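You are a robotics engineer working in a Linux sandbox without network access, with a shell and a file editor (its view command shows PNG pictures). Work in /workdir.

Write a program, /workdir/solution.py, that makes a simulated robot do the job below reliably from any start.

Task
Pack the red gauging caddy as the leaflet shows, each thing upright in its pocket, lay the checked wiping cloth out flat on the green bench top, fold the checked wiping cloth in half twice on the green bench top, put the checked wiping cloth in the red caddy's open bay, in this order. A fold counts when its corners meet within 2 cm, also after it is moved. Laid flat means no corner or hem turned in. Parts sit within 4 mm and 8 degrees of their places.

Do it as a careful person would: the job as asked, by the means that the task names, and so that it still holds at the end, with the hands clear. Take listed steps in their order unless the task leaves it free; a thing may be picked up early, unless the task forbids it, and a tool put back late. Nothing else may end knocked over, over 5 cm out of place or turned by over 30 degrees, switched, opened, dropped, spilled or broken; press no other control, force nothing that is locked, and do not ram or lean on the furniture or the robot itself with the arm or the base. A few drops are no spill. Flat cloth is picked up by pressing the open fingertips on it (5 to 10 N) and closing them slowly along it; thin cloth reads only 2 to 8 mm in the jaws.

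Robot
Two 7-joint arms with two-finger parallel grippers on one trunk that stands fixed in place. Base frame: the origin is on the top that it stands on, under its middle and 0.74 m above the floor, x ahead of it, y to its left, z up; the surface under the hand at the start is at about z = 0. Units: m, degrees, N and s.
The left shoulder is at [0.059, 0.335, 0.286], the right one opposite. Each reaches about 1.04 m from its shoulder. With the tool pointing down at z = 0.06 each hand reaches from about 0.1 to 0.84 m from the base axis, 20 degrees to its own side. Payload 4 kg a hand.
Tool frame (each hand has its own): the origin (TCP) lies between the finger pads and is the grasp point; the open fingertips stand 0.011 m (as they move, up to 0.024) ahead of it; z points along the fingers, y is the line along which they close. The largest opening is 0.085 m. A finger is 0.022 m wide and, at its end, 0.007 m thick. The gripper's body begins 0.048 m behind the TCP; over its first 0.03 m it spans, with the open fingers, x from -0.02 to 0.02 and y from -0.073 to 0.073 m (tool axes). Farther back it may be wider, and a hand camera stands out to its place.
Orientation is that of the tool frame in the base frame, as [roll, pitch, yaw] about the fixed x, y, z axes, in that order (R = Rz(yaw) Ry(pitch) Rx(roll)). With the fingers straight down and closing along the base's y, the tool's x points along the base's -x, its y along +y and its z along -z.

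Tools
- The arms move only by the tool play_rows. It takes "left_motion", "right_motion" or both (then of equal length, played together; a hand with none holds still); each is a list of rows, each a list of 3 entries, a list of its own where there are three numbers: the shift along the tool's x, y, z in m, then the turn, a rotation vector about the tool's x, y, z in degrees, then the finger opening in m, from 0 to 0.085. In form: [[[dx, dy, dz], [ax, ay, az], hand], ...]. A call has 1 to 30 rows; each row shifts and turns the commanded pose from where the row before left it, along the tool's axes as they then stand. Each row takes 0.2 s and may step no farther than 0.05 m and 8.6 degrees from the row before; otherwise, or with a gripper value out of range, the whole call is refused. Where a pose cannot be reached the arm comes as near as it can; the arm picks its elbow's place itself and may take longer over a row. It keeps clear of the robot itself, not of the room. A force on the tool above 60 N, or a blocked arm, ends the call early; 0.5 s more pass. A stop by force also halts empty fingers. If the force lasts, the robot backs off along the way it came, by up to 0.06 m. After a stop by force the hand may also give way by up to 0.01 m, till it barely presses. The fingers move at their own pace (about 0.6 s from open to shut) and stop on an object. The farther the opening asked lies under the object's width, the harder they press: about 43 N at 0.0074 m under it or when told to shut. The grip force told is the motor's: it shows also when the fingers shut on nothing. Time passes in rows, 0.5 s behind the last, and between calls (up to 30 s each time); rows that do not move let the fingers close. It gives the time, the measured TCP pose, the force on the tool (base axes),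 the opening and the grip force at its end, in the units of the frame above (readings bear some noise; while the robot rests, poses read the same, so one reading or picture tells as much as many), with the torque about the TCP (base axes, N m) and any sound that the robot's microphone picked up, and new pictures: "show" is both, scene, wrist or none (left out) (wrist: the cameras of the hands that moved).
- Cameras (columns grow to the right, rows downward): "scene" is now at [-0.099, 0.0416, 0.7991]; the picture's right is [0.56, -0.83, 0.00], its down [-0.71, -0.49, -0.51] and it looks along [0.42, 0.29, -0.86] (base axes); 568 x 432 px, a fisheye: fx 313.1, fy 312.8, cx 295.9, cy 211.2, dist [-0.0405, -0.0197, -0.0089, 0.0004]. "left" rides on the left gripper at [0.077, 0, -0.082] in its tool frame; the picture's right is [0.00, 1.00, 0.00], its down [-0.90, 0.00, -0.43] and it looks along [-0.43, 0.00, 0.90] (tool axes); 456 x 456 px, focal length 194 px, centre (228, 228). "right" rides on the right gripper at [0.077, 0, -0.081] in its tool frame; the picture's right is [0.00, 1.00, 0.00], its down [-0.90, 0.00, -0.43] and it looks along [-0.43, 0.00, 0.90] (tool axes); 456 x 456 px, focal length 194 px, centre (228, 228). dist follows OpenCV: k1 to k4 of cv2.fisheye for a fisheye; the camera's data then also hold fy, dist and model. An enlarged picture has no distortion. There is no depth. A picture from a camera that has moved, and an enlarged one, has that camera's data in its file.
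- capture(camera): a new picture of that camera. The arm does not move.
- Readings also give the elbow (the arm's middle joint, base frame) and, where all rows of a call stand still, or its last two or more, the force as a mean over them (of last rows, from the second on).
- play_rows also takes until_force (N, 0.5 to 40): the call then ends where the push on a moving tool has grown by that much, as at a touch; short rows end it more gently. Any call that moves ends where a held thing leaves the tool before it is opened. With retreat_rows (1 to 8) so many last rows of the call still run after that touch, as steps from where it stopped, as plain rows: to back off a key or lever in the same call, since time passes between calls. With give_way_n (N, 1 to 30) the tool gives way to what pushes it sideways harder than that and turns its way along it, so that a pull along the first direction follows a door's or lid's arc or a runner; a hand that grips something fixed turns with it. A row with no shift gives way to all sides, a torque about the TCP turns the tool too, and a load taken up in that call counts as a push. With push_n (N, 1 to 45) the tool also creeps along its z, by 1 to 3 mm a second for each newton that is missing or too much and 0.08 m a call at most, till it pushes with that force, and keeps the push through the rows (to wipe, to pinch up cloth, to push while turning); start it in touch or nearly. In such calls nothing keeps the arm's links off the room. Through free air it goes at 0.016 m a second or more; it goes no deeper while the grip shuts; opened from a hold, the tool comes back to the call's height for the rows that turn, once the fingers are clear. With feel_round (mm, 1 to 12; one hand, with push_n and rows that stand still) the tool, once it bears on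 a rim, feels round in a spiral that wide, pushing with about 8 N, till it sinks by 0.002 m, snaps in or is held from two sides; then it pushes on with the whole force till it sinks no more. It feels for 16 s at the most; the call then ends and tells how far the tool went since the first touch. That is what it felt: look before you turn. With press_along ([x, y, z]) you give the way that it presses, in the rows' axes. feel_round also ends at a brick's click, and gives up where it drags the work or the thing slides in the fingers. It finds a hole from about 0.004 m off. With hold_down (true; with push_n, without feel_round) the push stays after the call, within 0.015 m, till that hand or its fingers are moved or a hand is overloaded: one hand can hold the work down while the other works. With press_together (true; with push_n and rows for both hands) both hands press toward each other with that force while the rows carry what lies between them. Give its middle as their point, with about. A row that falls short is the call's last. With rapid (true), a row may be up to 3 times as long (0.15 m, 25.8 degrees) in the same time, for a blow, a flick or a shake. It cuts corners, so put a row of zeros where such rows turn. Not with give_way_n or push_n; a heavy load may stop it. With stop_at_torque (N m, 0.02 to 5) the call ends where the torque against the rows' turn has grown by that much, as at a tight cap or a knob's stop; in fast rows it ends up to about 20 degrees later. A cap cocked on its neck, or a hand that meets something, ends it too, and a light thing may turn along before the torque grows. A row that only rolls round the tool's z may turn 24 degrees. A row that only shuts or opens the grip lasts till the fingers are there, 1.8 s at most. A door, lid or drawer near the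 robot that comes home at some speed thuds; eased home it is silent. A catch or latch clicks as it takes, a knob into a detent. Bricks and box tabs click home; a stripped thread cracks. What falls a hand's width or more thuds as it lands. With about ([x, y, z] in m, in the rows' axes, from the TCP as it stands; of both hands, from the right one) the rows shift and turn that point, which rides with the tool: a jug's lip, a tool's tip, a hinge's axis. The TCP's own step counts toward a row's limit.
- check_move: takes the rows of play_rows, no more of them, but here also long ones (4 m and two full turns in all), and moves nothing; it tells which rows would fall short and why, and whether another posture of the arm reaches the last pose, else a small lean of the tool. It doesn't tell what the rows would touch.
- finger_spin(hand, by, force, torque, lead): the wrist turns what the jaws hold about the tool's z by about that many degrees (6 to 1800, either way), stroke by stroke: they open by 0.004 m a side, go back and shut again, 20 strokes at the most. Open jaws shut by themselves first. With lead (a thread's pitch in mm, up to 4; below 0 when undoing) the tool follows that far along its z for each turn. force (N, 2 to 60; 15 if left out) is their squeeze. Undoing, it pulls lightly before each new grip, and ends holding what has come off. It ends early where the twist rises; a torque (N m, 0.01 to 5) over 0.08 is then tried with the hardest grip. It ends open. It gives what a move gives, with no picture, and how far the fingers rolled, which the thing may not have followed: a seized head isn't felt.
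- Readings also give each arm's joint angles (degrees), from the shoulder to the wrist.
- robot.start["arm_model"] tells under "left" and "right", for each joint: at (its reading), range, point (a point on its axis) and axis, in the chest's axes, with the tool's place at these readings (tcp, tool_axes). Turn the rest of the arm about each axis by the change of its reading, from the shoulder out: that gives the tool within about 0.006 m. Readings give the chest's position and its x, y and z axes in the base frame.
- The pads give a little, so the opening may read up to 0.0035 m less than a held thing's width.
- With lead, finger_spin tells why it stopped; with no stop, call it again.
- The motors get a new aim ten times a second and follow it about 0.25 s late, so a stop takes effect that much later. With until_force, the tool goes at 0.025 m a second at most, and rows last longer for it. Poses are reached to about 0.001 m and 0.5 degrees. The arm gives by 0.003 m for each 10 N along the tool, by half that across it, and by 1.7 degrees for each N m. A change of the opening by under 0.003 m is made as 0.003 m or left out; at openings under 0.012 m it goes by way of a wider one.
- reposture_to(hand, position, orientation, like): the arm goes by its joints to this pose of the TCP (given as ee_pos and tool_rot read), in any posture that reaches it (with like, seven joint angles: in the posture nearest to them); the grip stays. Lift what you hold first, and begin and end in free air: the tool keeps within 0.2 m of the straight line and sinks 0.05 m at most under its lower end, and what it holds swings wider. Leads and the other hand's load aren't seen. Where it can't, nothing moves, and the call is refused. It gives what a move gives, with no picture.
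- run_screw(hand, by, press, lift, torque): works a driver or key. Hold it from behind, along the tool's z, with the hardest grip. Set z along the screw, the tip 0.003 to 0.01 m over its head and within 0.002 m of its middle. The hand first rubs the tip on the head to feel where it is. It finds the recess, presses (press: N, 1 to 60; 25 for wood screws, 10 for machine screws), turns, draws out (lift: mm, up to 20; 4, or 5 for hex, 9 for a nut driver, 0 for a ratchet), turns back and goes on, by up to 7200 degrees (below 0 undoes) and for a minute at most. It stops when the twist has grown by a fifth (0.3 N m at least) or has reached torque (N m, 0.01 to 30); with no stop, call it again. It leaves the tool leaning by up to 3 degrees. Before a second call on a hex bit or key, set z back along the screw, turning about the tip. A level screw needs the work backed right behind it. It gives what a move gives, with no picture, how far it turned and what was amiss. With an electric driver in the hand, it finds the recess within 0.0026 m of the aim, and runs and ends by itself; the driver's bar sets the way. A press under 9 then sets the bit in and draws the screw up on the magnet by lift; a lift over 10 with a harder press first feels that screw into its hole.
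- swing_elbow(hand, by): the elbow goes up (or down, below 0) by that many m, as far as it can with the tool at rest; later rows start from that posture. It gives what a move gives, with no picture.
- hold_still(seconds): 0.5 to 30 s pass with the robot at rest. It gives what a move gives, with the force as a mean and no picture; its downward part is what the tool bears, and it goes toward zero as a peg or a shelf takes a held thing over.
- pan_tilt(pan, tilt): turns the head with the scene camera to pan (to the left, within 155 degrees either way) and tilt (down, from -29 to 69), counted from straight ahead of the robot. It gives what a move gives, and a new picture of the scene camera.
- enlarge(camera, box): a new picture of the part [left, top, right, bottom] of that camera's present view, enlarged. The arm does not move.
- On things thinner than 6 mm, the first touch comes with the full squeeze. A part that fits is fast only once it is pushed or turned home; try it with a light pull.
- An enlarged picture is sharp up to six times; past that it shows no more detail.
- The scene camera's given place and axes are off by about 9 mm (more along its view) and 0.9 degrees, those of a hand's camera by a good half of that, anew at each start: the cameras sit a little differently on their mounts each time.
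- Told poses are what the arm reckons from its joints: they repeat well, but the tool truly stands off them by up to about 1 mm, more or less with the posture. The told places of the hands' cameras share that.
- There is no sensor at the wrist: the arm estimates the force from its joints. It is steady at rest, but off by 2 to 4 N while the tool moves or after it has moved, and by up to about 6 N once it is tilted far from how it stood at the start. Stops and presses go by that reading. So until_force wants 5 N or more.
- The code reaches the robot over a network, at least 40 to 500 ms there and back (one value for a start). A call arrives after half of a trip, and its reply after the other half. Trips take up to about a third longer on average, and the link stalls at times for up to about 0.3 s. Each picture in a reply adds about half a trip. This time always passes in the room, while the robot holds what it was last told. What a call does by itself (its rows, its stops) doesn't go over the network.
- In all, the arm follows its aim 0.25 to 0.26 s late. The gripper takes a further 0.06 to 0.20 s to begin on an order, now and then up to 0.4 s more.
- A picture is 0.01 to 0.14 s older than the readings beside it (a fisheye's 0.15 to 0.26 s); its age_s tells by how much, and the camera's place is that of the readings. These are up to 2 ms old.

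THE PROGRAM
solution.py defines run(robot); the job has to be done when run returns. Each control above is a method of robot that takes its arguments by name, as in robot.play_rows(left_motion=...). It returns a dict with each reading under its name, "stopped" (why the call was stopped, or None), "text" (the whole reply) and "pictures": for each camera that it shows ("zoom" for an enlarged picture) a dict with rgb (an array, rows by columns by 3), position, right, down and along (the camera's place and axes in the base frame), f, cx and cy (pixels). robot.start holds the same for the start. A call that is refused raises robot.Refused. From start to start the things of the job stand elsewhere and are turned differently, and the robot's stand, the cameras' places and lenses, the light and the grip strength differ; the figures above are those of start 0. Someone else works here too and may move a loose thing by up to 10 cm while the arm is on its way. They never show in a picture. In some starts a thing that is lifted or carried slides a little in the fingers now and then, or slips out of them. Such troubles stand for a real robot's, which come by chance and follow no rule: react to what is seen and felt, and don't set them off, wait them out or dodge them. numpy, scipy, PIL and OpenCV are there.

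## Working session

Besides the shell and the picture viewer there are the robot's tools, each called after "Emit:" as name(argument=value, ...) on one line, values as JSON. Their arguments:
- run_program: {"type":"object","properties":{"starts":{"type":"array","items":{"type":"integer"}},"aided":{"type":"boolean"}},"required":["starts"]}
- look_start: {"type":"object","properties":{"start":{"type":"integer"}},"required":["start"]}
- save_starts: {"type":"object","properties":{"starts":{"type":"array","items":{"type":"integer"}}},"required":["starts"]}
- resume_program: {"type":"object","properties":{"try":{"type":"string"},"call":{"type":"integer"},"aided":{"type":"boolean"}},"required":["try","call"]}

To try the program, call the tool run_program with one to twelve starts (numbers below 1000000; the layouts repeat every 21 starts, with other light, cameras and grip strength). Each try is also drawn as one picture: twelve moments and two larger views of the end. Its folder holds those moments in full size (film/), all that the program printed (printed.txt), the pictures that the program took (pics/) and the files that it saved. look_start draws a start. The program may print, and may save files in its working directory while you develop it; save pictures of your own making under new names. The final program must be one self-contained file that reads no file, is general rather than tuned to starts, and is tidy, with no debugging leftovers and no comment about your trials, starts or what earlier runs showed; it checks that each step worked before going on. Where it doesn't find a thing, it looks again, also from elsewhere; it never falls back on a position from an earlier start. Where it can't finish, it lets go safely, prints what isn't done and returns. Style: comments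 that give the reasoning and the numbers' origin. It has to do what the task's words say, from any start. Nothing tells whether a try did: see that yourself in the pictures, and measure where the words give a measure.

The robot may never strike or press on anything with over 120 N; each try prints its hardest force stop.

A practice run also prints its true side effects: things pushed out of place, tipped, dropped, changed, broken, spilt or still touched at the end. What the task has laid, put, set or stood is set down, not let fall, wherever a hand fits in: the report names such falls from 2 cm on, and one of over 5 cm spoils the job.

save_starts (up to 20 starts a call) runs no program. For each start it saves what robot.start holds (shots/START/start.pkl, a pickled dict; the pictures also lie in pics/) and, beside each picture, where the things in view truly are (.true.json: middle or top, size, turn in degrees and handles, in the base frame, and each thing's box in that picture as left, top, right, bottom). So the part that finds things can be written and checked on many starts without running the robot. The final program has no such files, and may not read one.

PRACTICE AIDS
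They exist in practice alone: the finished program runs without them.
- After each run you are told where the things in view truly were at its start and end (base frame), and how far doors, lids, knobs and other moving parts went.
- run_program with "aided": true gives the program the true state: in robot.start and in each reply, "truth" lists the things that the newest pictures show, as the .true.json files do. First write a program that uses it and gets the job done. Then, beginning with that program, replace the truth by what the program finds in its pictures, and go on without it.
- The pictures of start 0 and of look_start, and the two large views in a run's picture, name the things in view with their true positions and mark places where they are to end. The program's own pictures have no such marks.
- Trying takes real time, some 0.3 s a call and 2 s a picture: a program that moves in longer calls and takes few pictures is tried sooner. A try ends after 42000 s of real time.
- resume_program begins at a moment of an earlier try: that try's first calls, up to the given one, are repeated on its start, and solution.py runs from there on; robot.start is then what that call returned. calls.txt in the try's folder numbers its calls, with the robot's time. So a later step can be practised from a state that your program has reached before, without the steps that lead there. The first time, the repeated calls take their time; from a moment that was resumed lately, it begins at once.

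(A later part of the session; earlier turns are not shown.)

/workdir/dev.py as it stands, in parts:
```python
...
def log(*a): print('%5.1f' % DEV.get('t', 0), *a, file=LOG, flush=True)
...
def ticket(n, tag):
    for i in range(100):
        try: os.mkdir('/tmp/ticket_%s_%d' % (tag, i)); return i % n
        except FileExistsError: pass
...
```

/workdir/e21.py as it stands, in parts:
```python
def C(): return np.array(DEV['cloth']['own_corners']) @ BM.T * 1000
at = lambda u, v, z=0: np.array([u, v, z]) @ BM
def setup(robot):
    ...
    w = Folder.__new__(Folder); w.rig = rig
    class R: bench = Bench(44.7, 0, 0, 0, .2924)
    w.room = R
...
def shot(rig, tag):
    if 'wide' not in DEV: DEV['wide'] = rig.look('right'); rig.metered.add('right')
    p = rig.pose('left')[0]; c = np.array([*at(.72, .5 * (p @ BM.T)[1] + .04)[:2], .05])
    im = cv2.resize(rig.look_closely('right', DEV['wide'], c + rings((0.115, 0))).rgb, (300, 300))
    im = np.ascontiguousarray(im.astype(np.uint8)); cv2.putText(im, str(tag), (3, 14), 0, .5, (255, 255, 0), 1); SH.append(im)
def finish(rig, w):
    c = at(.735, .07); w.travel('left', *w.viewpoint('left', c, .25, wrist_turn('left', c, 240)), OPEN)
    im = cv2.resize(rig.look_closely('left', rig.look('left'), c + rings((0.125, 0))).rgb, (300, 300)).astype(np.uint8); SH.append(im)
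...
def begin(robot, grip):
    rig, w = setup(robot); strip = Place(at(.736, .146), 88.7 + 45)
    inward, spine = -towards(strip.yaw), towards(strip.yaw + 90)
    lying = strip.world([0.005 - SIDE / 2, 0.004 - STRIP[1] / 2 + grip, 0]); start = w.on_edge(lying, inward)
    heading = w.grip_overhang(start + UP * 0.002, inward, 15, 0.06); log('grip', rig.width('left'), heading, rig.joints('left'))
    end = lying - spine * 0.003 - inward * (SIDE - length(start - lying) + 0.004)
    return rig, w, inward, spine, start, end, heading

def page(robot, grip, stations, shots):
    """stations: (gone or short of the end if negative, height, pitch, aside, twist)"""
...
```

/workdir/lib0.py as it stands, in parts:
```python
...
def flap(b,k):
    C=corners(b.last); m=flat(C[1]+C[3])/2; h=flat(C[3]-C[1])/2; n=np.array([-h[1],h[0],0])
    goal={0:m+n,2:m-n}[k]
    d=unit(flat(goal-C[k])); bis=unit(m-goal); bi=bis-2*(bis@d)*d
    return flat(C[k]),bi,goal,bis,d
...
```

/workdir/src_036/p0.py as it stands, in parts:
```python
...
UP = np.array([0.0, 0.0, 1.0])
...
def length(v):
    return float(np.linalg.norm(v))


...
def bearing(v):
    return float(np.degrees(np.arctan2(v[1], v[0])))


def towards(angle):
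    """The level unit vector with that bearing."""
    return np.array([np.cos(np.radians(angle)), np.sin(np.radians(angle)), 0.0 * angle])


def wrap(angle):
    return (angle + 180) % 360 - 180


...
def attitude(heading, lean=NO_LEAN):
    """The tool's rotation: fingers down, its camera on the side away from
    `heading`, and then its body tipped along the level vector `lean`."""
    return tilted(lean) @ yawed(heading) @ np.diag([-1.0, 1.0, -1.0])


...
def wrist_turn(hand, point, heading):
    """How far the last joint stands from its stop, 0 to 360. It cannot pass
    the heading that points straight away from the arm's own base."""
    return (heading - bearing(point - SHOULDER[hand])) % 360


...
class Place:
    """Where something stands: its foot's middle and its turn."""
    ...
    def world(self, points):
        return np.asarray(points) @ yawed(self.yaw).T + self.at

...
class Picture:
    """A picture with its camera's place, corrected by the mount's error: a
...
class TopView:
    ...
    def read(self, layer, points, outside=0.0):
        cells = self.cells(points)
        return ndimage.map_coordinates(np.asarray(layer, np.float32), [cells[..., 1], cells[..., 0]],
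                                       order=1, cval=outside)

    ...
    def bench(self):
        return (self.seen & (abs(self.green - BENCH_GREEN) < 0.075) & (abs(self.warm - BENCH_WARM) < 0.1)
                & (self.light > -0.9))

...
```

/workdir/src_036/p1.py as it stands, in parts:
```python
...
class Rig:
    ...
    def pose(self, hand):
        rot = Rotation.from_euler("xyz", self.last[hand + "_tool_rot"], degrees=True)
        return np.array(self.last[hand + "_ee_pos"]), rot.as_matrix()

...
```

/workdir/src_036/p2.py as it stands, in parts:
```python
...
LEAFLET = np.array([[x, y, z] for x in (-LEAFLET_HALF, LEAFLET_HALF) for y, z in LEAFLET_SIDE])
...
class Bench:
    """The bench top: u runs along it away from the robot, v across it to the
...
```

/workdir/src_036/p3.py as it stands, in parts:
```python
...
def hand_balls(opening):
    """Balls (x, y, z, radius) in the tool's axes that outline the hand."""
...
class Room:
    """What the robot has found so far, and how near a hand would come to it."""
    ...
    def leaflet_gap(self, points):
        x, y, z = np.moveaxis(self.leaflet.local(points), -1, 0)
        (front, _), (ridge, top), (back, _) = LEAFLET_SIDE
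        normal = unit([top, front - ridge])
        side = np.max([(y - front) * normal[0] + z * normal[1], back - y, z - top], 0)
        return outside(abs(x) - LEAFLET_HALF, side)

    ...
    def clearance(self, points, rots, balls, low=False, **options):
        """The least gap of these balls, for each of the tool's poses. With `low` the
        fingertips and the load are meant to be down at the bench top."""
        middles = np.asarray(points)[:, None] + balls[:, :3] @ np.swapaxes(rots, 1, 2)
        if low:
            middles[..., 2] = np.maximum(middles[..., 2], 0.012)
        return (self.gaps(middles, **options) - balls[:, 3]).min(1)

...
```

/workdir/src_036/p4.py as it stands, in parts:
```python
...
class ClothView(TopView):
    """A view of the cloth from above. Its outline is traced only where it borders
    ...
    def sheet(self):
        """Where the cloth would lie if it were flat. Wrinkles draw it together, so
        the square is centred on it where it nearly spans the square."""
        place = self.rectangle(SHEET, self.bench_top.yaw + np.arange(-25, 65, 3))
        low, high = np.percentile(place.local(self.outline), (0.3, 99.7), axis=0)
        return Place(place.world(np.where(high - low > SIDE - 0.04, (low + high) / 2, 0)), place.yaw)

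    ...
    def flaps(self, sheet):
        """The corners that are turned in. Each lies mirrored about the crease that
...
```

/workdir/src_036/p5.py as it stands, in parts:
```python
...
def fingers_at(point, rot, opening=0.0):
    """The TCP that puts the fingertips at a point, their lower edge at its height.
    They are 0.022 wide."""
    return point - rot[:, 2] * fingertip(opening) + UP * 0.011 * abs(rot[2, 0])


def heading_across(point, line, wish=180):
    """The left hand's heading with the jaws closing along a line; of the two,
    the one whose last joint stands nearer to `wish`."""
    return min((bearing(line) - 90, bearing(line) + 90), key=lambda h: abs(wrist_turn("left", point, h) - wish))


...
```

```bash
cd /workdir; sed -n 1,330p src/p3.py
```

```text
# ---------------------------------------------------------------- what stands where

# The hand's camera and the middle of its free view, in the tool's axes: the palm
# hides what lies more than 36 degrees from the tool's z.
CAMERA_AT, CAMERA_AIM = np.array([0.077, 0.0, -0.082]), unit([-0.25, 0.0, 1.0])
# The head's pole: its foot and its bracket, as seen from the hands' cameras.
POLE_AXIS = np.array([-0.02, 0.0, 0.0])
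POLE_FOOT, POLE_BRACKET = (0.05, 0.05), (0.078, 0.028, 0.135)


def hand_balls(opening):
    """Balls (x, y, z, radius) in the tool's axes that outline the hand."""
    tip, inner = fingertip(opening), opening / 2
    knuckle = 0.03 + 0.365 * opening
    balls = [(0, 0, -0.07, 0.024), (0, 0, -0.105, 0.04), (0.05, 0, -0.11, 0.025), (0.085, 0, -0.092, 0.03)]
    balls += [(0, 0, -back, 0.048) for back in (0.14, 0.18, 0.22, 0.265, 0.31)]
    for side in (-1, 1):
        for back, thick in ((0, 0.008), (0.012, 0.014), (0.024, 0.014), (0.036, 0.016)):
            balls += [(x, side * y, tip - back, 0) for x in (-0.011, 0, 0.011) for y in (inner, inner + thick)]
        for back in (0.05, 0.065, 0.08):
            balls += [(x, side * knuckle, tip - back, 0.012) for x in (-0.004, 0.004)]
            balls += [(x, side * knuckle / 2, tip - back - 0.005, 0.012) for x in (-0.008, 0.008)]
    return np.array(balls)


def crowding(hand, point):
    """How far the straight arm to a point comes within 0.15 of the head's pole."""
    start, line = flat(SHOULDER[hand]), flat(point - SHOULDER[hand])
    nearest = start + line * np.clip((POLE_AXIS - start) @ line / (line @ line), 0, 1)
    return max(0.0, 0.15 - length(nearest - POLE_AXIS))


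def outside(*gaps):
    """The distance to a box-like body, from the gaps to it along its axes."""
    gaps = np.array(gaps)
    return np.linalg.norm(np.maximum(gaps, 0), axis=0) + np.minimum(gaps.max(0), 0)


def cylinder_gap(points, at, radius, top):
    return outside(np.linalg.norm((points - at)[..., :2], axis=-1) - radius, points[..., 2] - at[2] - top)


def box_gap(points, place, half_x, half_y, top):
    x, y, z = np.moveaxis(place.local(points), -1, 0)
    return outside(abs(x) - half_x, abs(y) - half_y, z - top)


@dataclass(eq=False)
class Thing:
    kind: Kind
    place: Place
    packed: bool = False

    def gap(self, points):
        if not self.kind.round:
            return box_gap(points, self.place, *abs(self.kind.body).max(0))
        return np.min([cylinder_gap(points, self.place.at, *tier) for tier in self.kind.tiers], 0)


class Room:
    """What the robot has found so far, and how near a hand would come to it."""

    def __init__(self, bench, caddy, leaflet):
        self.bench, self.caddy, self.leaflet = bench, caddy, leaflet
        self.holder = None
        self.things = []

    def move_caddy(self, caddy):
        for thing in self.things:
            if thing.packed:
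                thing.place = Place(caddy.world(self.caddy.local(thing.place.at)), caddy.yaw)
        self.caddy = caddy

    def leaflet_gap(self, points):
        x, y, z = np.moveaxis(self.leaflet.local(points), -1, 0)
        (front, _), (ridge, top), (back, _) = LEAFLET_SIDE
        normal = unit([top, front - ridge])
        side = np.max([(y - front) * normal[0] + z * normal[1], back - y, z - top], 0)
        return outside(abs(x) - LEAFLET_HALF, side)

    def gaps(self, points, but=None, caddy=True):
        """Each point's distance to the nearest thing other than `but`."""
        origin = Place(np.zeros(3))
        gaps = [points[..., 2], points @ self.bench.v - self.bench.wall, self.leaflet_gap(points),
                cylinder_gap(points, origin.at, *POLE_FOOT), box_gap(points, origin, *POLE_BRACKET),
                cylinder_gap(points, POLE_AXIS, 0.03, 0.8)]
        gaps += [cylinder_gap(points, flat(SHOULDER[hand]), 0.052, 0.35) for hand in HANDS]
        gaps += [thing.gap(points) for thing in self.things if thing is not but]
        if caddy:
            gaps.append(box_gap(points, self.caddy, CADDY_SIZE[0] / 2, CADDY_SIZE[1] / 2, CADDY_SIZE[2]))
        if self.holder is not None:
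            gaps.append(cylinder_gap(points, self.holder, HOLDER_RADIUS, HOLDER_HEIGHT))
        return np.min(gaps, 0)

    def clearance(self, points, rots, balls, low=False, **options):
        """The least gap of these balls, for each of the tool's poses. With `low` the
        fingertips and the load are meant to be down at the bench top."""
        middles = np.asarray(points)[:, None] + balls[:, :3] @ np.swapaxes(rots, 1, 2)
        if low:
            middles[..., 2] = np.maximum(middles[..., 2], 0.012)
        return (self.gaps(middles, **options) - balls[:, 3]).min(1)

    def route(self, hand, start, goal, balls, but=None):
        """A way from one pose to another: up, round the arm's base in an arc, and
        down. The arc is raised, or bent in or out, and the hand is turned early or
        late, by as little as a clearance of 0.02 asks."""
        (point, rot), (end, end_rot) = start, goal
        (heading, lean), (end_heading, end_lean) = heading_and_lean(rot), heading_and_lean(end_rot)
        first, last = flat(point - SHOULDER[hand]), flat(end - SHOULDER[hand])
        turns = wrist_turn(hand, point, heading), wrist_turn(hand, end, end_heading)
        share = np.linspace(0, 1, 3 + int(max(length(last - first) / 0.03, abs(turns[1] - turns[0]) / 20)))
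        angles = bearing(first) + wrap(bearing(last) - bearing(first)) * share
        radii = np.interp(share, (0, 1), (length(first), length(last)))
        slope = np.interp(share, (0, 1), (point[2], end[2]))
        rots = {pace: np.array([attitude(angle + np.interp(part, (0, 1), turns), lean + (end_lean - lean) * part)
                                for angle, part in zip(angles, np.interp(share, pace, (0, 1)))])
                for pace in ((0, 1), (0, 0.6), (0.4, 1))}
        ends = self.clearance([point, end], np.array([rot, end_rot]), balls, but=but)
        wanted, best = min(0.02, ends.min() - 0.002), (-np.inf, None)
        heights = np.arange(min(point[2], end[2], 0.55), 0.56, 0.025)
        options = itertools.product(heights, (0, 0.05, -0.05, 0.1, -0.1), rots)
        for height, bend, pace in sorted(options, key=lambda o: o[0] + abs(o[1]) + 0.02 * (o[2] != (0, 1))):
            points = flat(SHOULDER[hand]) + towards(angles).T * (radii + bend * np.sin(np.pi * share))[:, None]
            points[:, 2] = np.maximum(height, slope)
            gap = self.clearance(points, rots[pace], balls, but=but).min()
            wrists = np.linalg.norm(points - rots[pace][:, :, 2] * WRIST_TO_TCP - SHOULDER[hand], axis=1)
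            gap -= max(0, WRIST_RANGE[0] - 0.01 - wrists.min(), wrists.max() - WRIST_RANGE[1] - 0.015)
            if gap > best[0]:
                best = (gap, list(zip(points, rots[pace])))
            if gap >= wanted:
                break
        return [(at, turned, None) for at, turned in best[1][:-1:2] + [best[1][-1], goal]]


class Worker:
    """The robot in its room: travelling, parking and finding the rigid things."""

    def __init__(self, rig):
        self.rig = rig
        self.room = None
        self.thermometer_spot = None  # where it was stood up, if it has fallen

    def travel(self, hand, point, rot, opening=None):
        """Take the empty hand to a pose, clear of everything. Where the arm falls
        short, it starts once more from its parking place, untwisted."""
        rig = self.rig
        opening = rig.asked[hand] if opening is None else opening
        for again in (False, True):
            for _ in range(2):
                way = self.room.route(hand, rig.pose(hand), (point, rot), hand_balls(opening))
                stop = rig.move(hand, [(at, turned, opening) for at, turned, _ in way])
                if LEFT_THE_TOOL not in (stop or ""):
                    break
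            if stop or again or rig.is_at(hand, point, 0.012):
                break
            # On that way the tool may sink by 0.05, and the leaflet is 0.265 high.
            rig.rise(hand, 0.36)
            if rig.pose(hand)[0][2] > 0.32:
                rig.untwist(hand, *self.parking(hand))
        return rig.is_at(hand, point, 0.012)

    def parking(self, hand):
        """Out of the other arm's way and out of the scene camera's view of the things:
        the left hand beyond the bench's edge, the right one high along the wall."""
        angle, radius, height, lean = (15, 0.45, 0.36, 0) if hand == "left" else (0, 0.7, 0.72, 75)
        outward = towards(self.room.bench.yaw + angle)
        return (flat(SHOULDER[hand]) + outward * radius + UP * height,
                attitude(bearing(-outward), -outward * lean))

    def is_parked(self, hand):
        return self.rig.is_at(hand, self.parking(hand)[0], 0.02)

    def park(self, hand):
        point, rot = self.parking(hand)
        if (self.is_parked(hand) or self.travel(hand, point, rot)) and self.rig.is_twisted(hand):
            self.rig.untwist(hand, point, rot)

    def viewpoint(self, hand, target, distance, turn=180):
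        """The pose from which the hand's camera sees a point, that far off."""
        heading, lean = bearing(target - SHOULDER[hand]) + turn, NO_LEAN
        for _ in range(4):
            rot = attitude(heading, lean)
            point = target - rot @ (CAMERA_AT + CAMERA_AIM * distance)
            if in_reach(hand, point, rot):
                break
            lean = lean_to_reach(hand, point) * 1.1
        return point, rot

    def find_furniture(self, wide):
        """The bench, the caddy and the leaflet in a picture of the scene camera."""
        bench = find_bench(wide)
        if bench is None:
            return None
        view = TopView(wide, bench.corners().mean(0), 0.8, 0.0025)
        caddy, leaflet = find_caddy(view), find_leaflet(view, bench)
        return Room(bench, caddy, leaflet) if caddy and leaflet else None

    def get_bearings(self):
        """Clear the view, find the furniture, and calibrate all three cameras."""
        rig = self.rig
        bench = find_bench(rig.picture("scene", rig.last["pictures"]["scene"]))
        if bench is None:
            bench = find_bench(self.turn_head(20))
        if bench is None:
            raise GiveUp("the green bench top was not found")
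        # Nothing else is known yet, so the hands pass well above the leaflet's 0.265.
        self.room = Room(bench, None, None)
        for hand in HANDS:
            rig.rise(hand, 0.34)
            rig.move(hand, [(*self.parking(hand), OPEN)])
        for pan in (20, 45, 0, 70):
            wide = self.turn_head(pan)
            self.room = self.find_furniture(wide)
            if self.room:
                break
        else:
            raise GiveUp("the caddy or the leaflet was not found")
        block_corners = self.room.caddy.world(BLOCK_MIDDLE + patch((-0.13, 0.13), (-0.11, 0.11), 0, 2))
        close = rig.look_closely("scene", wide, block_corners)
        for hand in ("right", "left"):
            self.park(OTHER[hand])
            self.calibrate_hand(hand)
        # Scatter of the scene camera's mount, as the robot's data sheet gives it.
        rig.mount["scene"], _, _ = calibrate([close], self.room.caddy, [0.006, 0.006] + [0.012] * 4, True)
        wide.correct(rig.mount["scene"])
        better = self.find_furniture(wide)
        if better:
            self.room.bench, self.room.leaflet = better.bench, better.leaflet

    def turn_head(self, pan):
        self.rig.last = self.rig.robot.pan_tilt(pan=pan, tilt=69)
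        return self.rig.look("scene")

    def calibrate_hand(self, hand):
        """Two near views from opposite sides fix the camera's offset; a farther
        one parts its shift from its tilt."""
        rig, room = self.rig, self.room
        for extra in (0, 30):
            pictures = []
            for turn, distance in ((255, 0.245), (165, 0.34), (75, 0.245)):
                middle = room.caddy.world(BLOCK_MIDDLE)
                self.travel(hand, *self.viewpoint(hand, middle, distance, turn + extra), OPEN)
                around = room.caddy.world(BLOCK_MIDDLE + patch((-0.11, 0.11), (-0.085, 0.085), 0, 2))
                pictures.append(rig.look_closely(hand, rig.look(hand), around))
            error, caddy, agreeing = calibrate(pictures, room.caddy, [0.004, 0.004, 0.008, 0.008, 0.008, 0.008])
            if agreeing > 0.6:
                # The scene camera saw the leaflet with much the same error as the caddy.
                room.leaflet = room.leaflet.moved((caddy.at - room.caddy.at)[:2])
                rig.mount[hand], room.caddy = error, caddy
                return
        raise GiveUp("the caddy's pockets were not found")

    def spot(self, view, kind):
        """Where things of this kind seem to be on the bench, and how well each fits."""
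        room, in_holder = self.room, kind is THERMOMETER and self.thermometer_spot is None
        for place, share in sightings(view, kind, HOLDER_FLOOR * in_holder):
            free = min(room.leaflet_gap(place.at + UP * 0.02),
                       box_gap(place.at, room.caddy, CADDY_SIZE[0] / 2, CADDY_SIZE[1] / 2, 1.0))
            if in_holder:
                # Other things are white too; only this one rises from a black holder.
                holder = place.world(rings((0.017, 0.02), (0.017, HOLDER_HEIGHT - HOLDER_FLOOR)))
                share *= ((view.read(view.light, holder) < -0.5).mean() > 0.6
                          and view.read(view.bench(), place.world(rings((0.04, 0.02)))).mean() > 0.15)
            elif kind is THERMOMETER:
                share *= length(place.at - self.thermometer_spot) < 0.02
            if free > 0:
                yield place, share

    def observe(self, view, least):
        """Bring the loose things up to date from a view. One whose place shows bare
        bench is forgotten, and where two kinds claim a patch the better fit has it."""
        room, bare = self.room, view.bench()
        room.things = [thing for thing in room.things if thing.packed or view.read(
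            bare, thing.place.world(thing.kind.painted * [0.6, 0.6, 0.95])).mean() < 0.85]
        standing = [thing.kind for thing in room.things if not (thing.packed or thing.kind.fallen)]
        found = [(share, kind, place) for kind in dict.fromkeys(self.missing() + standing)
                 for place, share in self.spot(view, kind) if share > least]
        claimed = []
        for _, kind, place in sorted(found, key=lambda sighting: -sighting[0]):
            outline = hull(view.cells(place.world(kind.painted)))
            if any(overlap(outline, other) > 0.25 for other in claimed):
                continue
            claimed.append(outline)
            near = [thing for thing in room.things if length(flat(thing.place.at - place.at)) < 0.025]
            if not near and kind in self.missing():
                room.things.append(Thing(kind, place))
            elif near and near[0].kind is kind:
                near[0].place = place
            else:
                continue
            if kind is THERMOMETER and self.thermometer_spot is None:
                room.holder = flat(place.at)

    def missing(self):
        kinds = [kind for kind, _, _ in POCKETS]
        for thing in self.room.things:
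            kinds.remove(thing.kind.upright)
        return kinds

    def patches(self):
        """The middles of the bench's parts, from the caddy's near side on."""
        bench = self.room.bench
        return [bench.at(self.room.caddy.at @ bench.u + shift, np.interp(share, (0, 1), (bench.wall, bench.edge)))
                for shift in (-0.25, 0.1, -0.55, 0.45) for share in (0.7, 0.3)]

    def scene_views(self):
        for hand in HANDS:
            self.park(hand)
        wide = self.rig.look("scene")
        for centre in self.patches():
            close = self.rig.look_closely("scene", wide, centre + patch((-0.17, 0.17), (-0.17, 0.17), 0.04, 2))
            yield TopView(close, centre, 0.32, 0.001)

    def hand_views(self):
        for centre, hand in itertools.product(self.patches()[:4], HANDS):
            if length(flat(centre - SHOULDER[hand])) > 0.25:
                self.park(OTHER[hand])
                self.travel(hand, *self.viewpoint(hand, centre, 0.42), OPEN)
                yield TopView(self.rig.look(hand), centre, 0.35, 0.001)

    def strays(self, view, kind):
        """Where something of this kind seems to stand or lie, apart from the known things."""
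        known = np.any([view.silhouette(thing.place.world(thing.kind.body)) for thing in self.room.things]
                       + [~view.seen], 0)
        return [(share, Thing(rest, place)) for rest in [kind] + FALLEN[kind] for place, share in self.spot(view, rest)
                if view.read(known, place.world(rest.painted), 1.0).mean() < 0.5]

    def look_at(self, point, distance, side):
```

```bash
cd /workdir; grep -H NEAR runs/04*_start*/log.txt runs/036*/log.txt runs/035*/log.txt | grep leaflet | cut -c1-100; sed -n 1,32p runs/044_start138/log.txt | cut -c1-200; grep -n "LEAFLET" src/p2.py
```

```text
runs/044_start136/log.txt:106.6    NEAR left leaflet 0
runs/044_start136/log.txt:111.1    NEAR left leaflet -1
runs/044_start136/log.txt:113.0    NEAR left leaflet 4
runs/044_start138/log.txt: 91.6    NEAR left leaflet -17
runs/044_start138/log.txt: 96.6    NEAR left leaflet -18
runs/044_start138/log.txt: 98.4    NEAR left leaflet -12
runs/044_start138/log.txt:100.0    NEAR left leaflet 5
runs/044_start138/log.txt:109.1    NEAR left leaflet 2
runs/044_start139/log.txt: 81.3    NEAR left leaflet -3
runs/044_start139/log.txt: 85.3    NEAR left leaflet -3
runs/044_start139/log.txt: 87.0    NEAR left leaflet 1
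runs/036_start115/log.txt:312.6    NEAR left leaflet 6
runs/036_start115/log.txt:316.8    NEAR left leaflet 5
runs/036_start117/log.txt:318.8    NEAR left leaflet -11
runs/036_start117/log.txt:322.8    NEAR left leaflet -12
runs/036_start117/log.txt:324.3    NEAR left leaflet -6
runs/036_start117/log.txt:334.0    NEAR left leaflet 9
runs/036_start118/log.txt:276.6    NEAR left leaflet -5
runs/036_start118/log.txt:280.6    NEAR left leaflet -5
runs/036_start118/log.txt:282.2    NEAR left leaflet -0
runs/036_start124/log.txt:100.4    NEAR left leaflet -5
runs/036_start124/log.txt:104.5    NEAR left leaflet -5
runs/036_start124/log.txt:106.4    NEAR left leaflet 1
runs/035_start103/log.txt:108.7    NEAR left leaflet -14
runs/035_start103/log.txt:112.4    NEAR left leaflet -15
runs/035_start103/log.txt:114.4    NEAR left leaflet -9
runs/035_start103/log.txt:116.1    NEAR left leaflet 8
runs/035_start103/log.txt:125.9    NEAR left leaflet 10
  0.0 VAR 6 aside x 0.7
 30.8 calibrate [_ _ _] (293.7,382.6,0.0 y41.8) [0.004 0.004 0.008 0.008 0.008 0.008] -> [3.5,-6.5,-8.1,-6.1,-0.7,-1.3 (267.1,374.9,0.0 y45.2) 0.9796]
 51.9 calibrate [_ _ _] (267.1,374.9,0.0 y45.2) [0.004 0.004 0.008 0.008 0.008 0.008] -> [-1.8,-1.6,12.9,6.8,2.1,0.7 (267.5,375.4,0.0 y45.3) 0.9892]
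 51.9 calibrate [_] (267.5,375.4,0.0 y45.3) [0.006 0.006 0.012 0.012 0.012 0.012] True -> [-1.2,5.2,-1.3,-6.3,-0.5,-12.2 (267.5,375.4,0.0 y45.3) 1]
 61.5 survey [('p tape', '0.9,1.0'), (' torch', '1.4,1.4'), ('bottle', '2.4,-0.3'), ('te tub', '1.1,0.3'), ('weight', '2.2,0.7'), ('te tub', '2.4,0.5'), ('bottle', '1.2,1.5'), ('ometer', '2.7,0.1')] m
 61.5 == spread
 66.6 see #42 area 0.68 mid 838,96,0 edge 283.1 byaw 45.5 edge err 1.3
 66.6   CL seen  836,154,2 651,223,14 883,21,2 1001,-36,1 open 0.69 top 0.026
 66.6   sheet 823,96,0 yaw 11.3 true in sheet 24,55 -144,158 44,-86 148,-164
 66.6   flaps ['reach 215 err -2.3,1.0', 'reach 172 err -3.1,-3.2']
 73.1    #45 left  514.3,649.8,12.3 w 85.1 F [-0.9 -1.   2.5] stopped in row 1 (left hand): the force on the tool changed by as much
 76.8   slide 823,96,0 [('805,63,0', 16), ('789,100,0', 16)]
 79.6 see #50 area 0.68 mid 806,101,0 edge 283.2 byaw 45.5 edge err 1.1
 79.6   CL seen  792,156,3 593,168,8 869,42,2 996,16,1 open 0.69 top 0.025
 79.6   sheet 795,95,0 yaw 27.9 true in sheet 26,55 -144,159 41,-82 141,-164
 79.6   flaps ['reach 213 err -1.4,-0.3', 'reach 171 err -2.4,-4.0']
 87.6    #53 left  577.6,626.8,26.0 w 31.5 F [-0.2 -0.9  1.2] stopped in row 1 (left hand): the force on the tool changed by as much
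 90.4   pinch left 851,35,0 w 1.5
 91.6    NEAR left leaflet -17
 96.6    NEAR left leaflet -18
 98.4    NEAR left leaflet -12
100.0    NEAR left leaflet 5
109.1    #61 left  591.6,469.5,26.0 w 11.8 F [ 0.6 -0.4  2.1] stopped in row 1 (left hand): the force on the tool changed by as much
109.1    NEAR left leaflet 2
112.7   CL turned  780,125,2 583,168,1 667,-134,1 970,-40,1 open 0.9 top 0.026
120.1 see #69 area 0.88 mid 765,49,0 edge 283.4 byaw 45.5 edge err 0.9
120.1   CL seen  780,125,2 583,168,1 667,-134,1 970,-40,1 open 0.9 top 0.026
120.1   sheet 776,60,0 yaw 15.5 true in sheet 21,61 -157,155 -157,-158 161,-148
120.1   flaps ['reach 171 err -2.9,-4.1']
129.2   CL brushed  878,257,2 585,171,1 668,-131,1 971,-39,1 open 0.99 top 0.01
133.3 see #75 area 0.96 mid 774,63,0 edge 283.5 byaw 45.5 edge err 1.2
133.3   CL seen  878,257,2 585,171,1 668,-131,1 971,-39,1 open 0.99 top 0.01
107:LEAFLET_HALF, LEAFLET_SIDE = 0.21, ((0.0965, 0.0), (-0.0375, 0.265), (-0.0965, 0.0))
108:LEAFLET = np.array([[x, y, z] for x in (-LEAFLET_HALF, LEAFLET_HALF) for y, z in LEAFLET_SIDE])
186:    near, far = LEAFLET[:3], LEAFLET[3:]
```

View /tmp/a.png

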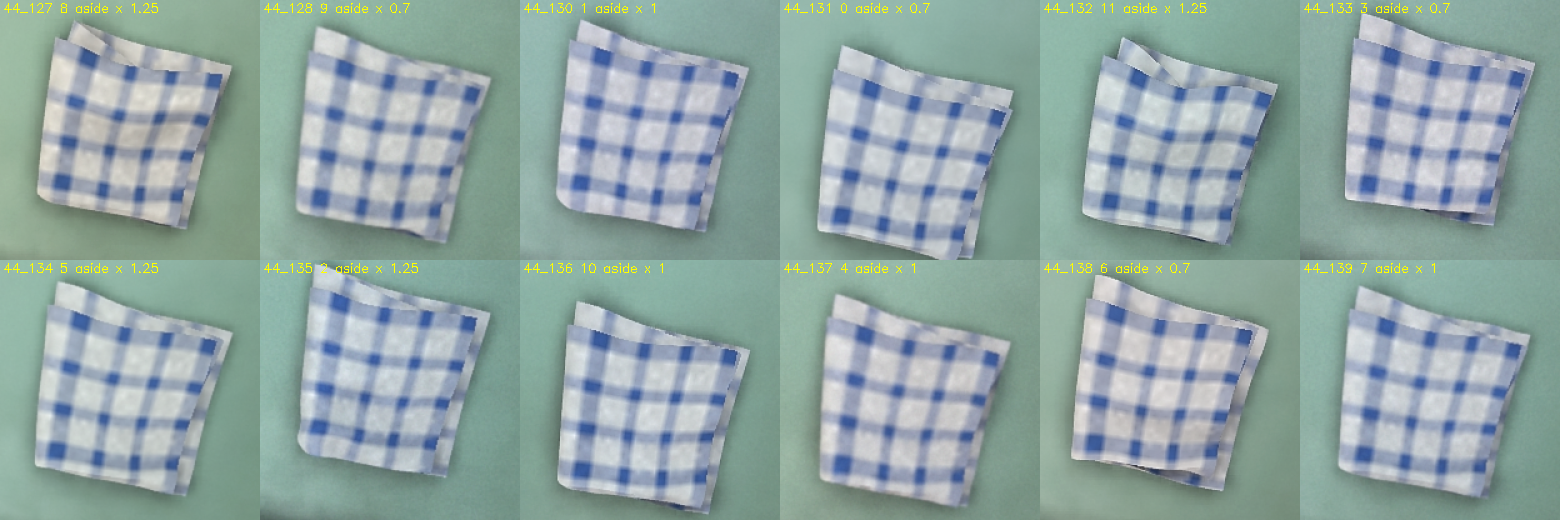

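```bash
cd /workdir; for r in 044_start138 044_start136 044_start139 036_start117 035_start103 036_start118; do grep survey runs/$r/log.txt | head -1 | sed 's/.*missing//' ; grep -A6 "pinch left" runs/$r/log.txt | head -8 | cut -c1-140; done; ls runs/044_start138; sed -n 50,64p runs/044_start138/calls.txt | cut -c1-250
```

```text
 [] (555.2,227.6,0.0 y46.7)
 90.4   pinch left 851,35,0 w 1.5
 91.6    NEAR left leaflet -17
 96.6    NEAR left leaflet -18
 98.4    NEAR left leaflet -12
100.0    NEAR left leaflet 5
109.1    #61 left  591.6,469.5,26.0 w 11.8 F [ 0.6 -0.4  2.1] stopped in row 1 (left hand): the force on the tool changed by as much
109.1    NEAR left leaflet 2
--
 [] (553.0,222.2,0.0 y41.5)
105.2   pinch left 849,30,0 w 1.6
106.6    NEAR left leaflet 0
111.1    NEAR left leaflet -1
113.0    NEAR left leaflet 4
124.2    #65 left  583.0,460.5,26.0 w 11.6 F [ 1.2 -1.2  2.1] stopped in row 1 (left hand): the force on the tool changed by as much
128.0   CL turned  788,133,2 588,168,1 684,-112,25 958,-33,1 open 0.82 top 0.028
132.8 see #70 area 0.81 mid 769,63,0 edge 276.5 byaw 46.0 edge err 0.6
--
 [] (567.5,188.4,0.0 y55.0)
 80.2   pinch left 853,33,0 w 2.3
 81.3    NEAR left leaflet -3
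 85.3    NEAR left leaflet -3
 87.0    NEAR left leaflet 1
 97.2    #61 left  590.2,467.6,26.2 w 12.5 F [ 0.7 -0.4  1. ] stopped in row 1 (left hand): the force on the tool changed by as much
100.7   CL turned  781,124,2 585,172,1 669,-132,18 964,-45,1 open 0.89 top 0.025
107.5 see #69 area 0.88 mid 763,44,0 edge 288.9 byaw 45.0 edge err -0.1
--
 [] (557.2,225.0,0.0 y46.2)
317.9   pinch left 851,34,0 w 2.0
318.8    NEAR left leaflet -11
322.8    NEAR left leaflet -12
324.3    NEAR left leaflet -6
334.0    #214 left  587.4,468.5,26.1 w 12.1 F [-0.4 -1.1  3.2] stopped in row 1 (left hand): the force on the tool changed by as much
334.0    NEAR left leaflet 9
337.1   CL smoothed 752,-81,0  783,135,2 585,170,1 681,-129,1 980,-21,1 open 0.9 top 0.026
--
 [] (556.8,249.4,0.0 y47.0)
107.3   pinch left 848,26,0 w 2.8
108.7    NEAR left leaflet -14
112.4    NEAR left leaflet -15
114.4    NEAR left leaflet -9
116.1    NEAR left leaflet 8
125.9    #62 left  592.6,498.7,25.6 w 11.5 F [ 0.1 -1.8  1.6] stopped in row 1 (left hand): the force on the tool changed by as much
125.9    NEAR left leaflet 10
--
 [] (565.2,187.4,0.0 y54.7)
275.5   pinch left 848,34,0 w 2.4
276.6    NEAR left leaflet -5
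280.6    NEAR left leaflet -5
282.2    NEAR left leaflet -0
292.0    #208 left  582.4,464.6,25.8 w 12.4 F [-0.9  0.3  3.4] stopped in row 1 (left hand): the force on the tool changed by as much
295.2   CL smoothed 745,-81,0  782,134,2 587,178,1 669,-124,10 969,-30,1 open 0.89 top 0.025
295.2   CL turned  782,134,2 587,178,1 669,-124,10 969,-30,1 open 0.89 top 0.025
--
calls.txt
data.jsonl
film
film.png
log.txt
p005_scene.png
p006_scene.png
p007_sceneZ.png
p008_sceneZ.png
p009_sceneZ.png
p010_sceneZ.png
p012_right.png
p013_rightZ.png
p014_rightZ.png
p015_rightZ.png
p016_rightZ.png
p018_right.png
p019_rightZ.png
p021_right.png
p022_rightZ.png
p025_left.png
p026_leftZ.png
p027_leftZ.png
p028_leftZ.png
p029_leftZ.png
p031_left.png
p032_leftZ.png
p034_left.png
p035_leftZ.png
p037_scene.png
p038_sceneZ.png
p039_sceneZ.png
p041_left.png
p042_leftZ.png
p049_left.png
p050_leftZ.png
p065_left.png
p066_leftZ.png
p068_left.png
p069_leftZ.png
p074_left.png
p075_leftZ.png
p082_left.png
p083_leftZ.png
p090_left.png
p091_leftZ.png
p093_left.png
p094_leftZ.png
p099_left.png
p100_leftZ.png
p102_right.png
p103_rightZ.png
p108_right.png
p109_rightZ.png
p117_left.png
p118_leftZ.png
p125_left.png
p126_leftZ.png
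p135_left.png
p136_leftZ.png
p143_left.png
p144_leftZ.png
p154_left.png
p155_leftZ.png
pics
printed.txt
solution.py
50 80.4 s enlarge
51 84.3 s play_rows
52 86.1 s play_rows
53 87.6 s play_rows
54 90.4 s play_rows
55 91.6 s play_rows
56 96.6 s play_rows
57 98.4 s play_rows
58 100.0 s play_rows
59 106.6 s play_rows
60 107.6 s play_rows
61 109.1 s play_rows
62 111.7 s play_rows
63 112.7 s play_rows
64 117.5 s play_rows
```

```bash
cd /workdir; python - <<'E'
import json
for l in open('runs/044_start138/data.jsonl'):
    d=json.loads(l)
    for t in d['truth'] or []:
        if 'leaflet' in t['name']: print(d['file'], t); raise SystemExit
E
sed -n 170,205p src/p2.py
```

```text
p012_right.png {'name': 'leaflet', 'centre': [0.553, 0.225, 0.133], 'size': [0.42, 0.193, 0.265], 'yaw': -133.0, 'tilt': 0, 'foot_top_z': [0.0, 0.265]}
    dark = view.seen & ~red & ~view.bench() & (view.light < -0.35)
    marks = [(red, patch((-0.09, 0.09), (-0.015, 0.16), 0.02)),
             (dark, patch((-0.092, 0.092), (-0.163, -0.031), BLOCK_TOP))]
    starts = [Place(view.points(bay.mean(0)) - yawed(yaw) @ BAY_MIDDLE, yaw)
              for bay in view.blobs(view.opened(red, 0.03), 0.006)[:3] for yaw in range(0, 360, 30)]
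    place, score = fit_marks(view, marks, starts)
    return place if score > 0.6 else None


def find_leaflet(view, bench):
    """The leaflet from the edges of its paper against the bench top. Behind it
    is a wall of the same shade, so the rest of its outline tells nothing."""
    paper = (view.seen & view.silhouette(bench.corners(0.02)) & (view.green < 0.06)
             & (view.light > -0.25) & (np.hypot(view.green, view.warm) < 0.16))
    paper = view.opened(view.closed(view.opened(paper, 0.008), 0.02), 0.04)
    rim = view.grown(paper, 0.012) & view.grown(view.bench() & ~paper, 0.012)
    near, far = LEAFLET[:3], LEAFLET[3:]
    edges = [np.linspace(near[0], far[0], 36)]
    for foot, top, back in (near, far):
        edges += [np.linspace(foot, (foot + top) / 2, 12), np.linspace(foot, back, 12)]
    # Any corner of the paper may be a corner of the sheet's foot.
    starts = [Place(corner - yawed(bench.yaw + turn) @ foot, bench.yaw + turn)
              for blob in view.blobs(paper, 0.02)
              for corner in view.points(cv2.approxPolyDP(blob, 0.012 / view.cell, True)[:, 0])
              for foot in (near[0], far[0]) for turn in range(-40, 41, 8)]
    place, score = fit_marks(view, [(rim, np.vstack(edges))], starts)
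    return place if score > 0.3 else None


def hub_agreement(view, kind, place):
    """How much darker the tape's face is just inside its hub than just outside, 0 to 1."""
    faces = [[place.world(kind.laid(np.roll(rings((HUB_RADIUS + step, x)), 1, 1) + UP * HUB_HEIGHT))
              for step in (-0.002, 0.002)] for x in (-0.012, 0.012)]
    within, around = min(faces, key=lambda face: length(face[0].mean(0) - view.eye))
    dark = view.warm < 0.2
    return max(0.0, view.read(dark, within).mean() - view.read(dark, around).mean())
```

```bash
cd /workdir; cat > /tmp/n1.py <<'E'
import json,cv2,sys,glob
exec(''.join(open(f).read() for f in sorted(glob.glob('/workdir/src/p*.py'))))
BM = np.array([[1, 1, 0], [-1, 1, 0], [0, 0, 2 ** .5]]) / 2 ** .5
def load(run,f):
    for l in open(f'runs/{run}/data.jsonl'):
        d=json.loads(l)
        if d['file']==f:
            data=dict(d['cam']); data['rgb']=cv2.imread(f'runs/{run}/{f}')[:,:,::-1]
            rot=Rotation.from_euler('xyz',d['rot'],degrees=True).as_matrix()
            return Picture(data,rot,np.array(d['mount'])),d
pic,d=load('044_start138','p050_leftZ.png')
room=Room(Bench(45.5,0,0,0,.2831),Place(np.array([.2675,.3754,0]),45.3),Place(np.array([.5552,.2276,0]),46.7))
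c=np.array([.806,.101,0])@BM
v=ClothView(pic,c,room); sh=v.sheet(); flap=v.flaps(sh)[0]
along, across, opening=0.012, 0.014, 0.032
(long, short), (home_long, home_short) = flap.hems, flap.home_hems
point = flap.tip + long * along + short * across
turn = wrap(bearing(home_long) - bearing(long))
heading = heading_across(point, short, 180 - turn / 2)
goal = flap.home + home_long * (along + 0.006) + home_short * (across + opening / 2 - 0.03)
print('heading uv',heading-45,'turn',turn,'goal',goal@BM.T,'wrist',wrist_turn('left',point,heading),wrist_turn('left',goal,heading+turn), 'home_long',bearing(home_long)-45,'home_short',bearing(home_short)-45)
print('leaflet',(room.leaflet.world(LEAFLET)@BM.T).round(3))
for lean in (0,10,20):
  rot=attitude(heading+turn, room.bench.v*lean); p=fingers_at(goal+UP*.008,rot); b=hand_balls(.04); m=p+b[:,:3]@rot.T
  g=room.leaflet_gap(m)-b[:,3]; i=np.argsort(g)[:3]; print(lean,g[i],b[i])
E
python /tmp/n1.py; ls runs/044_start138/film; grep -n "class Bench" -A30 src/p2.py
```

```text
heading uv -204.55734638511623 turn -37.54265361488376 goal [ 0.72048305 -0.1023193   0.        ] wrist 171.06952261547534 151.84889907099642 home_long 117.89999999999998 home_short 27.89999999999999
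leaflet [[ 0.341 -0.141  0.   ]
 [ 0.345 -0.275  0.265]
 [ 0.346 -0.334  0.   ]
 [ 0.761 -0.129  0.   ]
 [ 0.765 -0.263  0.265]
 [ 0.766 -0.322  0.   ]]
0 [-0.01728025  0.00928939  0.01234039] [[ 0.085       0.         -0.092       0.03      ]
 [ 0.011       0.028       0.02246208  0.        ]
 [ 0.011       0.034       0.01046208  0.        ]]
10 [0.00759762 0.01236424 0.01517784] [[ 0.085       0.         -0.092       0.03      ]
 [ 0.011       0.028       0.02246208  0.        ]
 [ 0.011       0.02        0.02246208  0.        ]]
20 [0.01593864 0.01832433 0.02271375] [[0.011      0.028      0.02246208 0.        ]
 [0.011      0.02       0.02246208 0.        ]
 [0.         0.028      0.02246208 0.        ]]
00_0s.png
01_13s.png
02_37s.png
03_53s.png
04_67s.png
05_92s.png
06_113s.png
07_146s.png
08_177s.png
09_217s.png
10_279s.png
11_319s.png
112:class Bench:
113-    """The bench top: u runs along it away from the robot, v across it to the
114-    left, where its edge is free. Both count from the base frame's origin."""
115-    yaw: float
116-    near: float
117-    far: float
118-    wall: float
119-    edge: float
120-    sighted: tuple = ()
121-
122-    def note_edge(self, edge):
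123-        """Add a near measurement of the free edge. Glare can spoil one, so the median counts."""
124-        if edge is not None:
125-            self.sighted += (edge,)
126-            self.edge = float(np.median(self.sighted))
127-
128-    @property
129-    def u(self):
130-        return towards(self.yaw)
131-
132-    @property
133-    def v(self):
134-        return towards(self.yaw + 90)
135-
136-    def at(self, u, v, z=0.0):
137-        return self.u * u + self.v * v + UP * z
138-
139-    def corners(self, inset=0.0):
140-        return np.array([self.at(u, v) for u in (self.near + inset, self.far - inset)
141-                         for v in (self.wall + inset, self.edge - inset)])
142-
```

```bash
cd /workdir; sed -n '/== fold_again/,$p' runs/044_start132/log.txt | cut -c1-200; sed -n 120,134p runs/044_start132/calls.txt; grep -n "pitch\|def attitude" e21.py | head
```

```text
223.3 == fold_again
223.3   rect 775,65,0 yaw 8.3 true in rect 165,-62 -149,-71 -155,-80 163,-70
223.3   fills True 1.4,0.9,1.1,11.2 beyond 7.4
231.3    #121 left  502.1,594.3,13.0 w 85.3 F [-0.9  2.2  2.9] stopped in row 1 (left hand): the force on the tool changed by as much
238.1   slide 775,65,0 [('760,99,0', 82), ('735,149,0', 82)]
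240.6 see #126 area 0.48 mid 735,137,0 edge 287.4 byaw 45.1 edge err 0.0
240.6   CL seen PAIRS 2-1 -6,-8 3-0 -1,-8 len 312 803,309,-6 808,-1,1 817,-6,12 810,308,2 open 0.51 top 0.017
240.6   rect 736,148,0 yaw 89.9 true in rect 161,-66 -149,-72 -154,-81 160,-74
240.6   fills True 0.4,0.6,1.9,2.0 beyond 5.2
252.1   overhang 764,290,2 w 2.5 True F [ 2.8 -0.8 -3.5] tip 764,289,3
252.1   CL gripped PAIRS 2-1 -6,-8 3-0 -2,-7 len 312 803,309,4 808,-1,1 817,-6,12 810,308,7 open 0.51 top 0.017
267.6 see #136 area 0.26 mid 736,65,0 edge 287.4 byaw 45.1 edge err -0.0
267.6   CL seen SPREAD 50 (01 17 02 15 03 42 12 14 13 43 23 50) 806,-10,18 809,-7,1 817,-15,9 767,-16,5 open 0.26 top 0.029
267.6 == stow
267.6   rect 736,65,0 yaw 89.7 true in rect -75,-70 -72,-73 -80,-81 -81,-31
267.6   fills True 5.5,1.8,3.0,13.3 beyond 3.0
274.0    #139 left  475.5,566.9,15.1 w 85.3 F [1.5 1.8 1.3] stopped in row 1 (left hand): the force on the tool changed by as much
281.0   slide 736,65,0 [('710,180,0', 88), ('710,230,0', 88)]
284.2 see #144 area 0.22 mid 709,217,0 edge 287.4 byaw 45.1 edge err -0.0
284.2   CL seen SPREAD 50 (01 9 02 14 03 38 12 13 13 43 23 50) 788,294,7 786,299,0 794,306,6 791,257,4 open 0.26 top 0.029
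284.2   rect 709,231,0 yaw 177.9 true in rect -76,-66 -74,-71 -82,-78 -81,-29
284.2   fills True 5.3,0.5,0.6,0.2 beyond 1.8
295.6   overhang 729,290,4 w 3.1 True F [ 1.4 -2.5 -5.2] tip 730,290,3
295.6   CL gripped SPREAD 51 (01 8 02 9 03 43 12 13 13 44 23 51) 788,298,9 786,299,1 793,305,9 790,255,4 open 0.26 top 0.029
318.5 stowed True
318.5   CL END  530,76,5 528,78,10 535,65,5 518,166,13 open 0.26 top 0.035
326.5    untwist left [-33.  22.  43.  74. -15.  89.  14.] > [-60.  20.   1.  73.  -0.  88.   1.] True
326.5 TODO [] real 2088.09525346756
120 229.6 s play_rows
121 231.3 s play_rows
122 236.8 s play_rows
123 238.1 s play_rows
124 240.6 s play_rows
125 241.0 s capture
126 241.6 s enlarge
127 246.2 s play_rows
128 248.2 s play_rows
129 249.5 s play_rows
130 252.1 s play_rows
131 259.1 s play_rows
132 261.8 s play_rows
133 264.9 s play_rows
134 267.6 s play_rows
34:    """stations: (gone or short of the end if negative, height, pitch, aside, twist)"""
38:    for i, (gone, height, pitch, aside, twist) in enumerate(stations):
40:        rot = attitude(heading + twist, inward * (pitch - 90))
42:        if i in shots: rig.move('left', way, step=.015); way = []; shot(rig, '%d g%.0f h%.0f p%d a%.0f' % (i, gone * 1000, height * 1000, pitch, aside * 1000))
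```

View /workdir/runs/043_start121/strip.png

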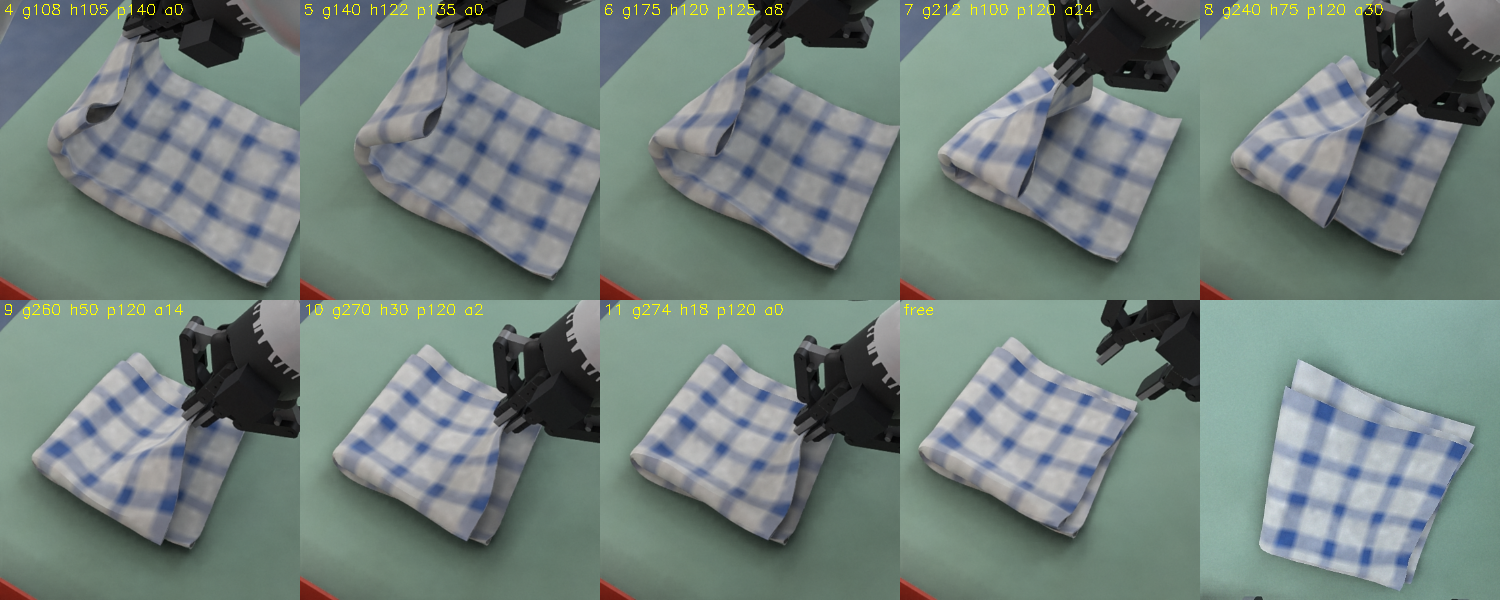

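```bash
cd /workdir; python - <<'E'
s=open('src/p5.py').read()
old='''        way = []
        for share in np.linspace(0.2, 1, 9):
            gone = (1 - np.cos(np.pi * share)) / 2
            height = 0.325 * length(flap.home - point) * abs(np.sin(np.pi * share)) ** 0.8 + 0.002 + 0.006 * gone
            rot = attitude(heading + turn * share)
'''
new='''        # The camera ends on the leaflet's side, and the hand leans away from it if need be.
        leans = np.outer(np.arange(0, 16, 3), towards(heading + turn))
        gaps = self.room.clearance([goal + UP * 0.032] * len(leans), np.array([attitude(heading + turn, lean) for lean in leans]),
                                   hand_balls(0.04), low=True)
        lean, way = leans[np.minimum(gaps, 0.004).argmax()], []
        for share in np.linspace(0.2, 1, 9):
            gone = (1 - np.cos(np.pi * share)) / 2
            height = 0.325 * length(flap.home - point) * abs(np.sin(np.pi * share)) ** 0.8 + 0.002 + 0.006 * gone
            rot = attitude(heading + turn * share, lean * gone)
'''
assert old in s; open('src/p5.py','w').write(s.replace(old,new))
s=open('e21.py').read()
s=s.replace("Bench(44.7, 0, 0, 0, .2924)","Bench(45.1, 0, 0, 0, .2874)").replace("Place(at(.736, .146), 88.7 + 45)","Place(at(.736, .148), 89.9 + 45)")
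s=s.replace("SH.append(im)\ndef finish","SH.append(im)\n    q, R = rig.pose('left'); tip = (q + R[:, 2] * .024) @ BM.T * 1000; log(tag, 'tip', tip, 'c0', C()[0] - tip, 'c3', C()[3] - tip)\ndef finish")
open('e23.py','w').write(s)
E
cat > e24.py <<'E'
def run(robot):
    v = ticket(100, 'e24'); k = 1.25
    st = [(.005, .016, 45, 0, 2), (.02, .03, 85, 0, 15), (.045, .045, 115, 0, 25), (.08, .075, 135, 0, 25), (.108, .105, 140, 0, 25), (.14, .122, 135, 0, 25), (.175, .12, 125, .008 * k, 12),
        (-.062, .1, 120, .024 * k, 0), (-.034, .075, 120, .03 * k, -4), (-.014, .05, 120, .014 * k, 0), (-.004, .03, 120, .002 * k, 0), (0, .018, 120, 0, 0)]
    page(robot, .05, st, [(), (2, 4, 6, 7, 8, 9, 10, 11)][v])
E
python mk2.py e23.py e24.py
```

```text
(no output)
```

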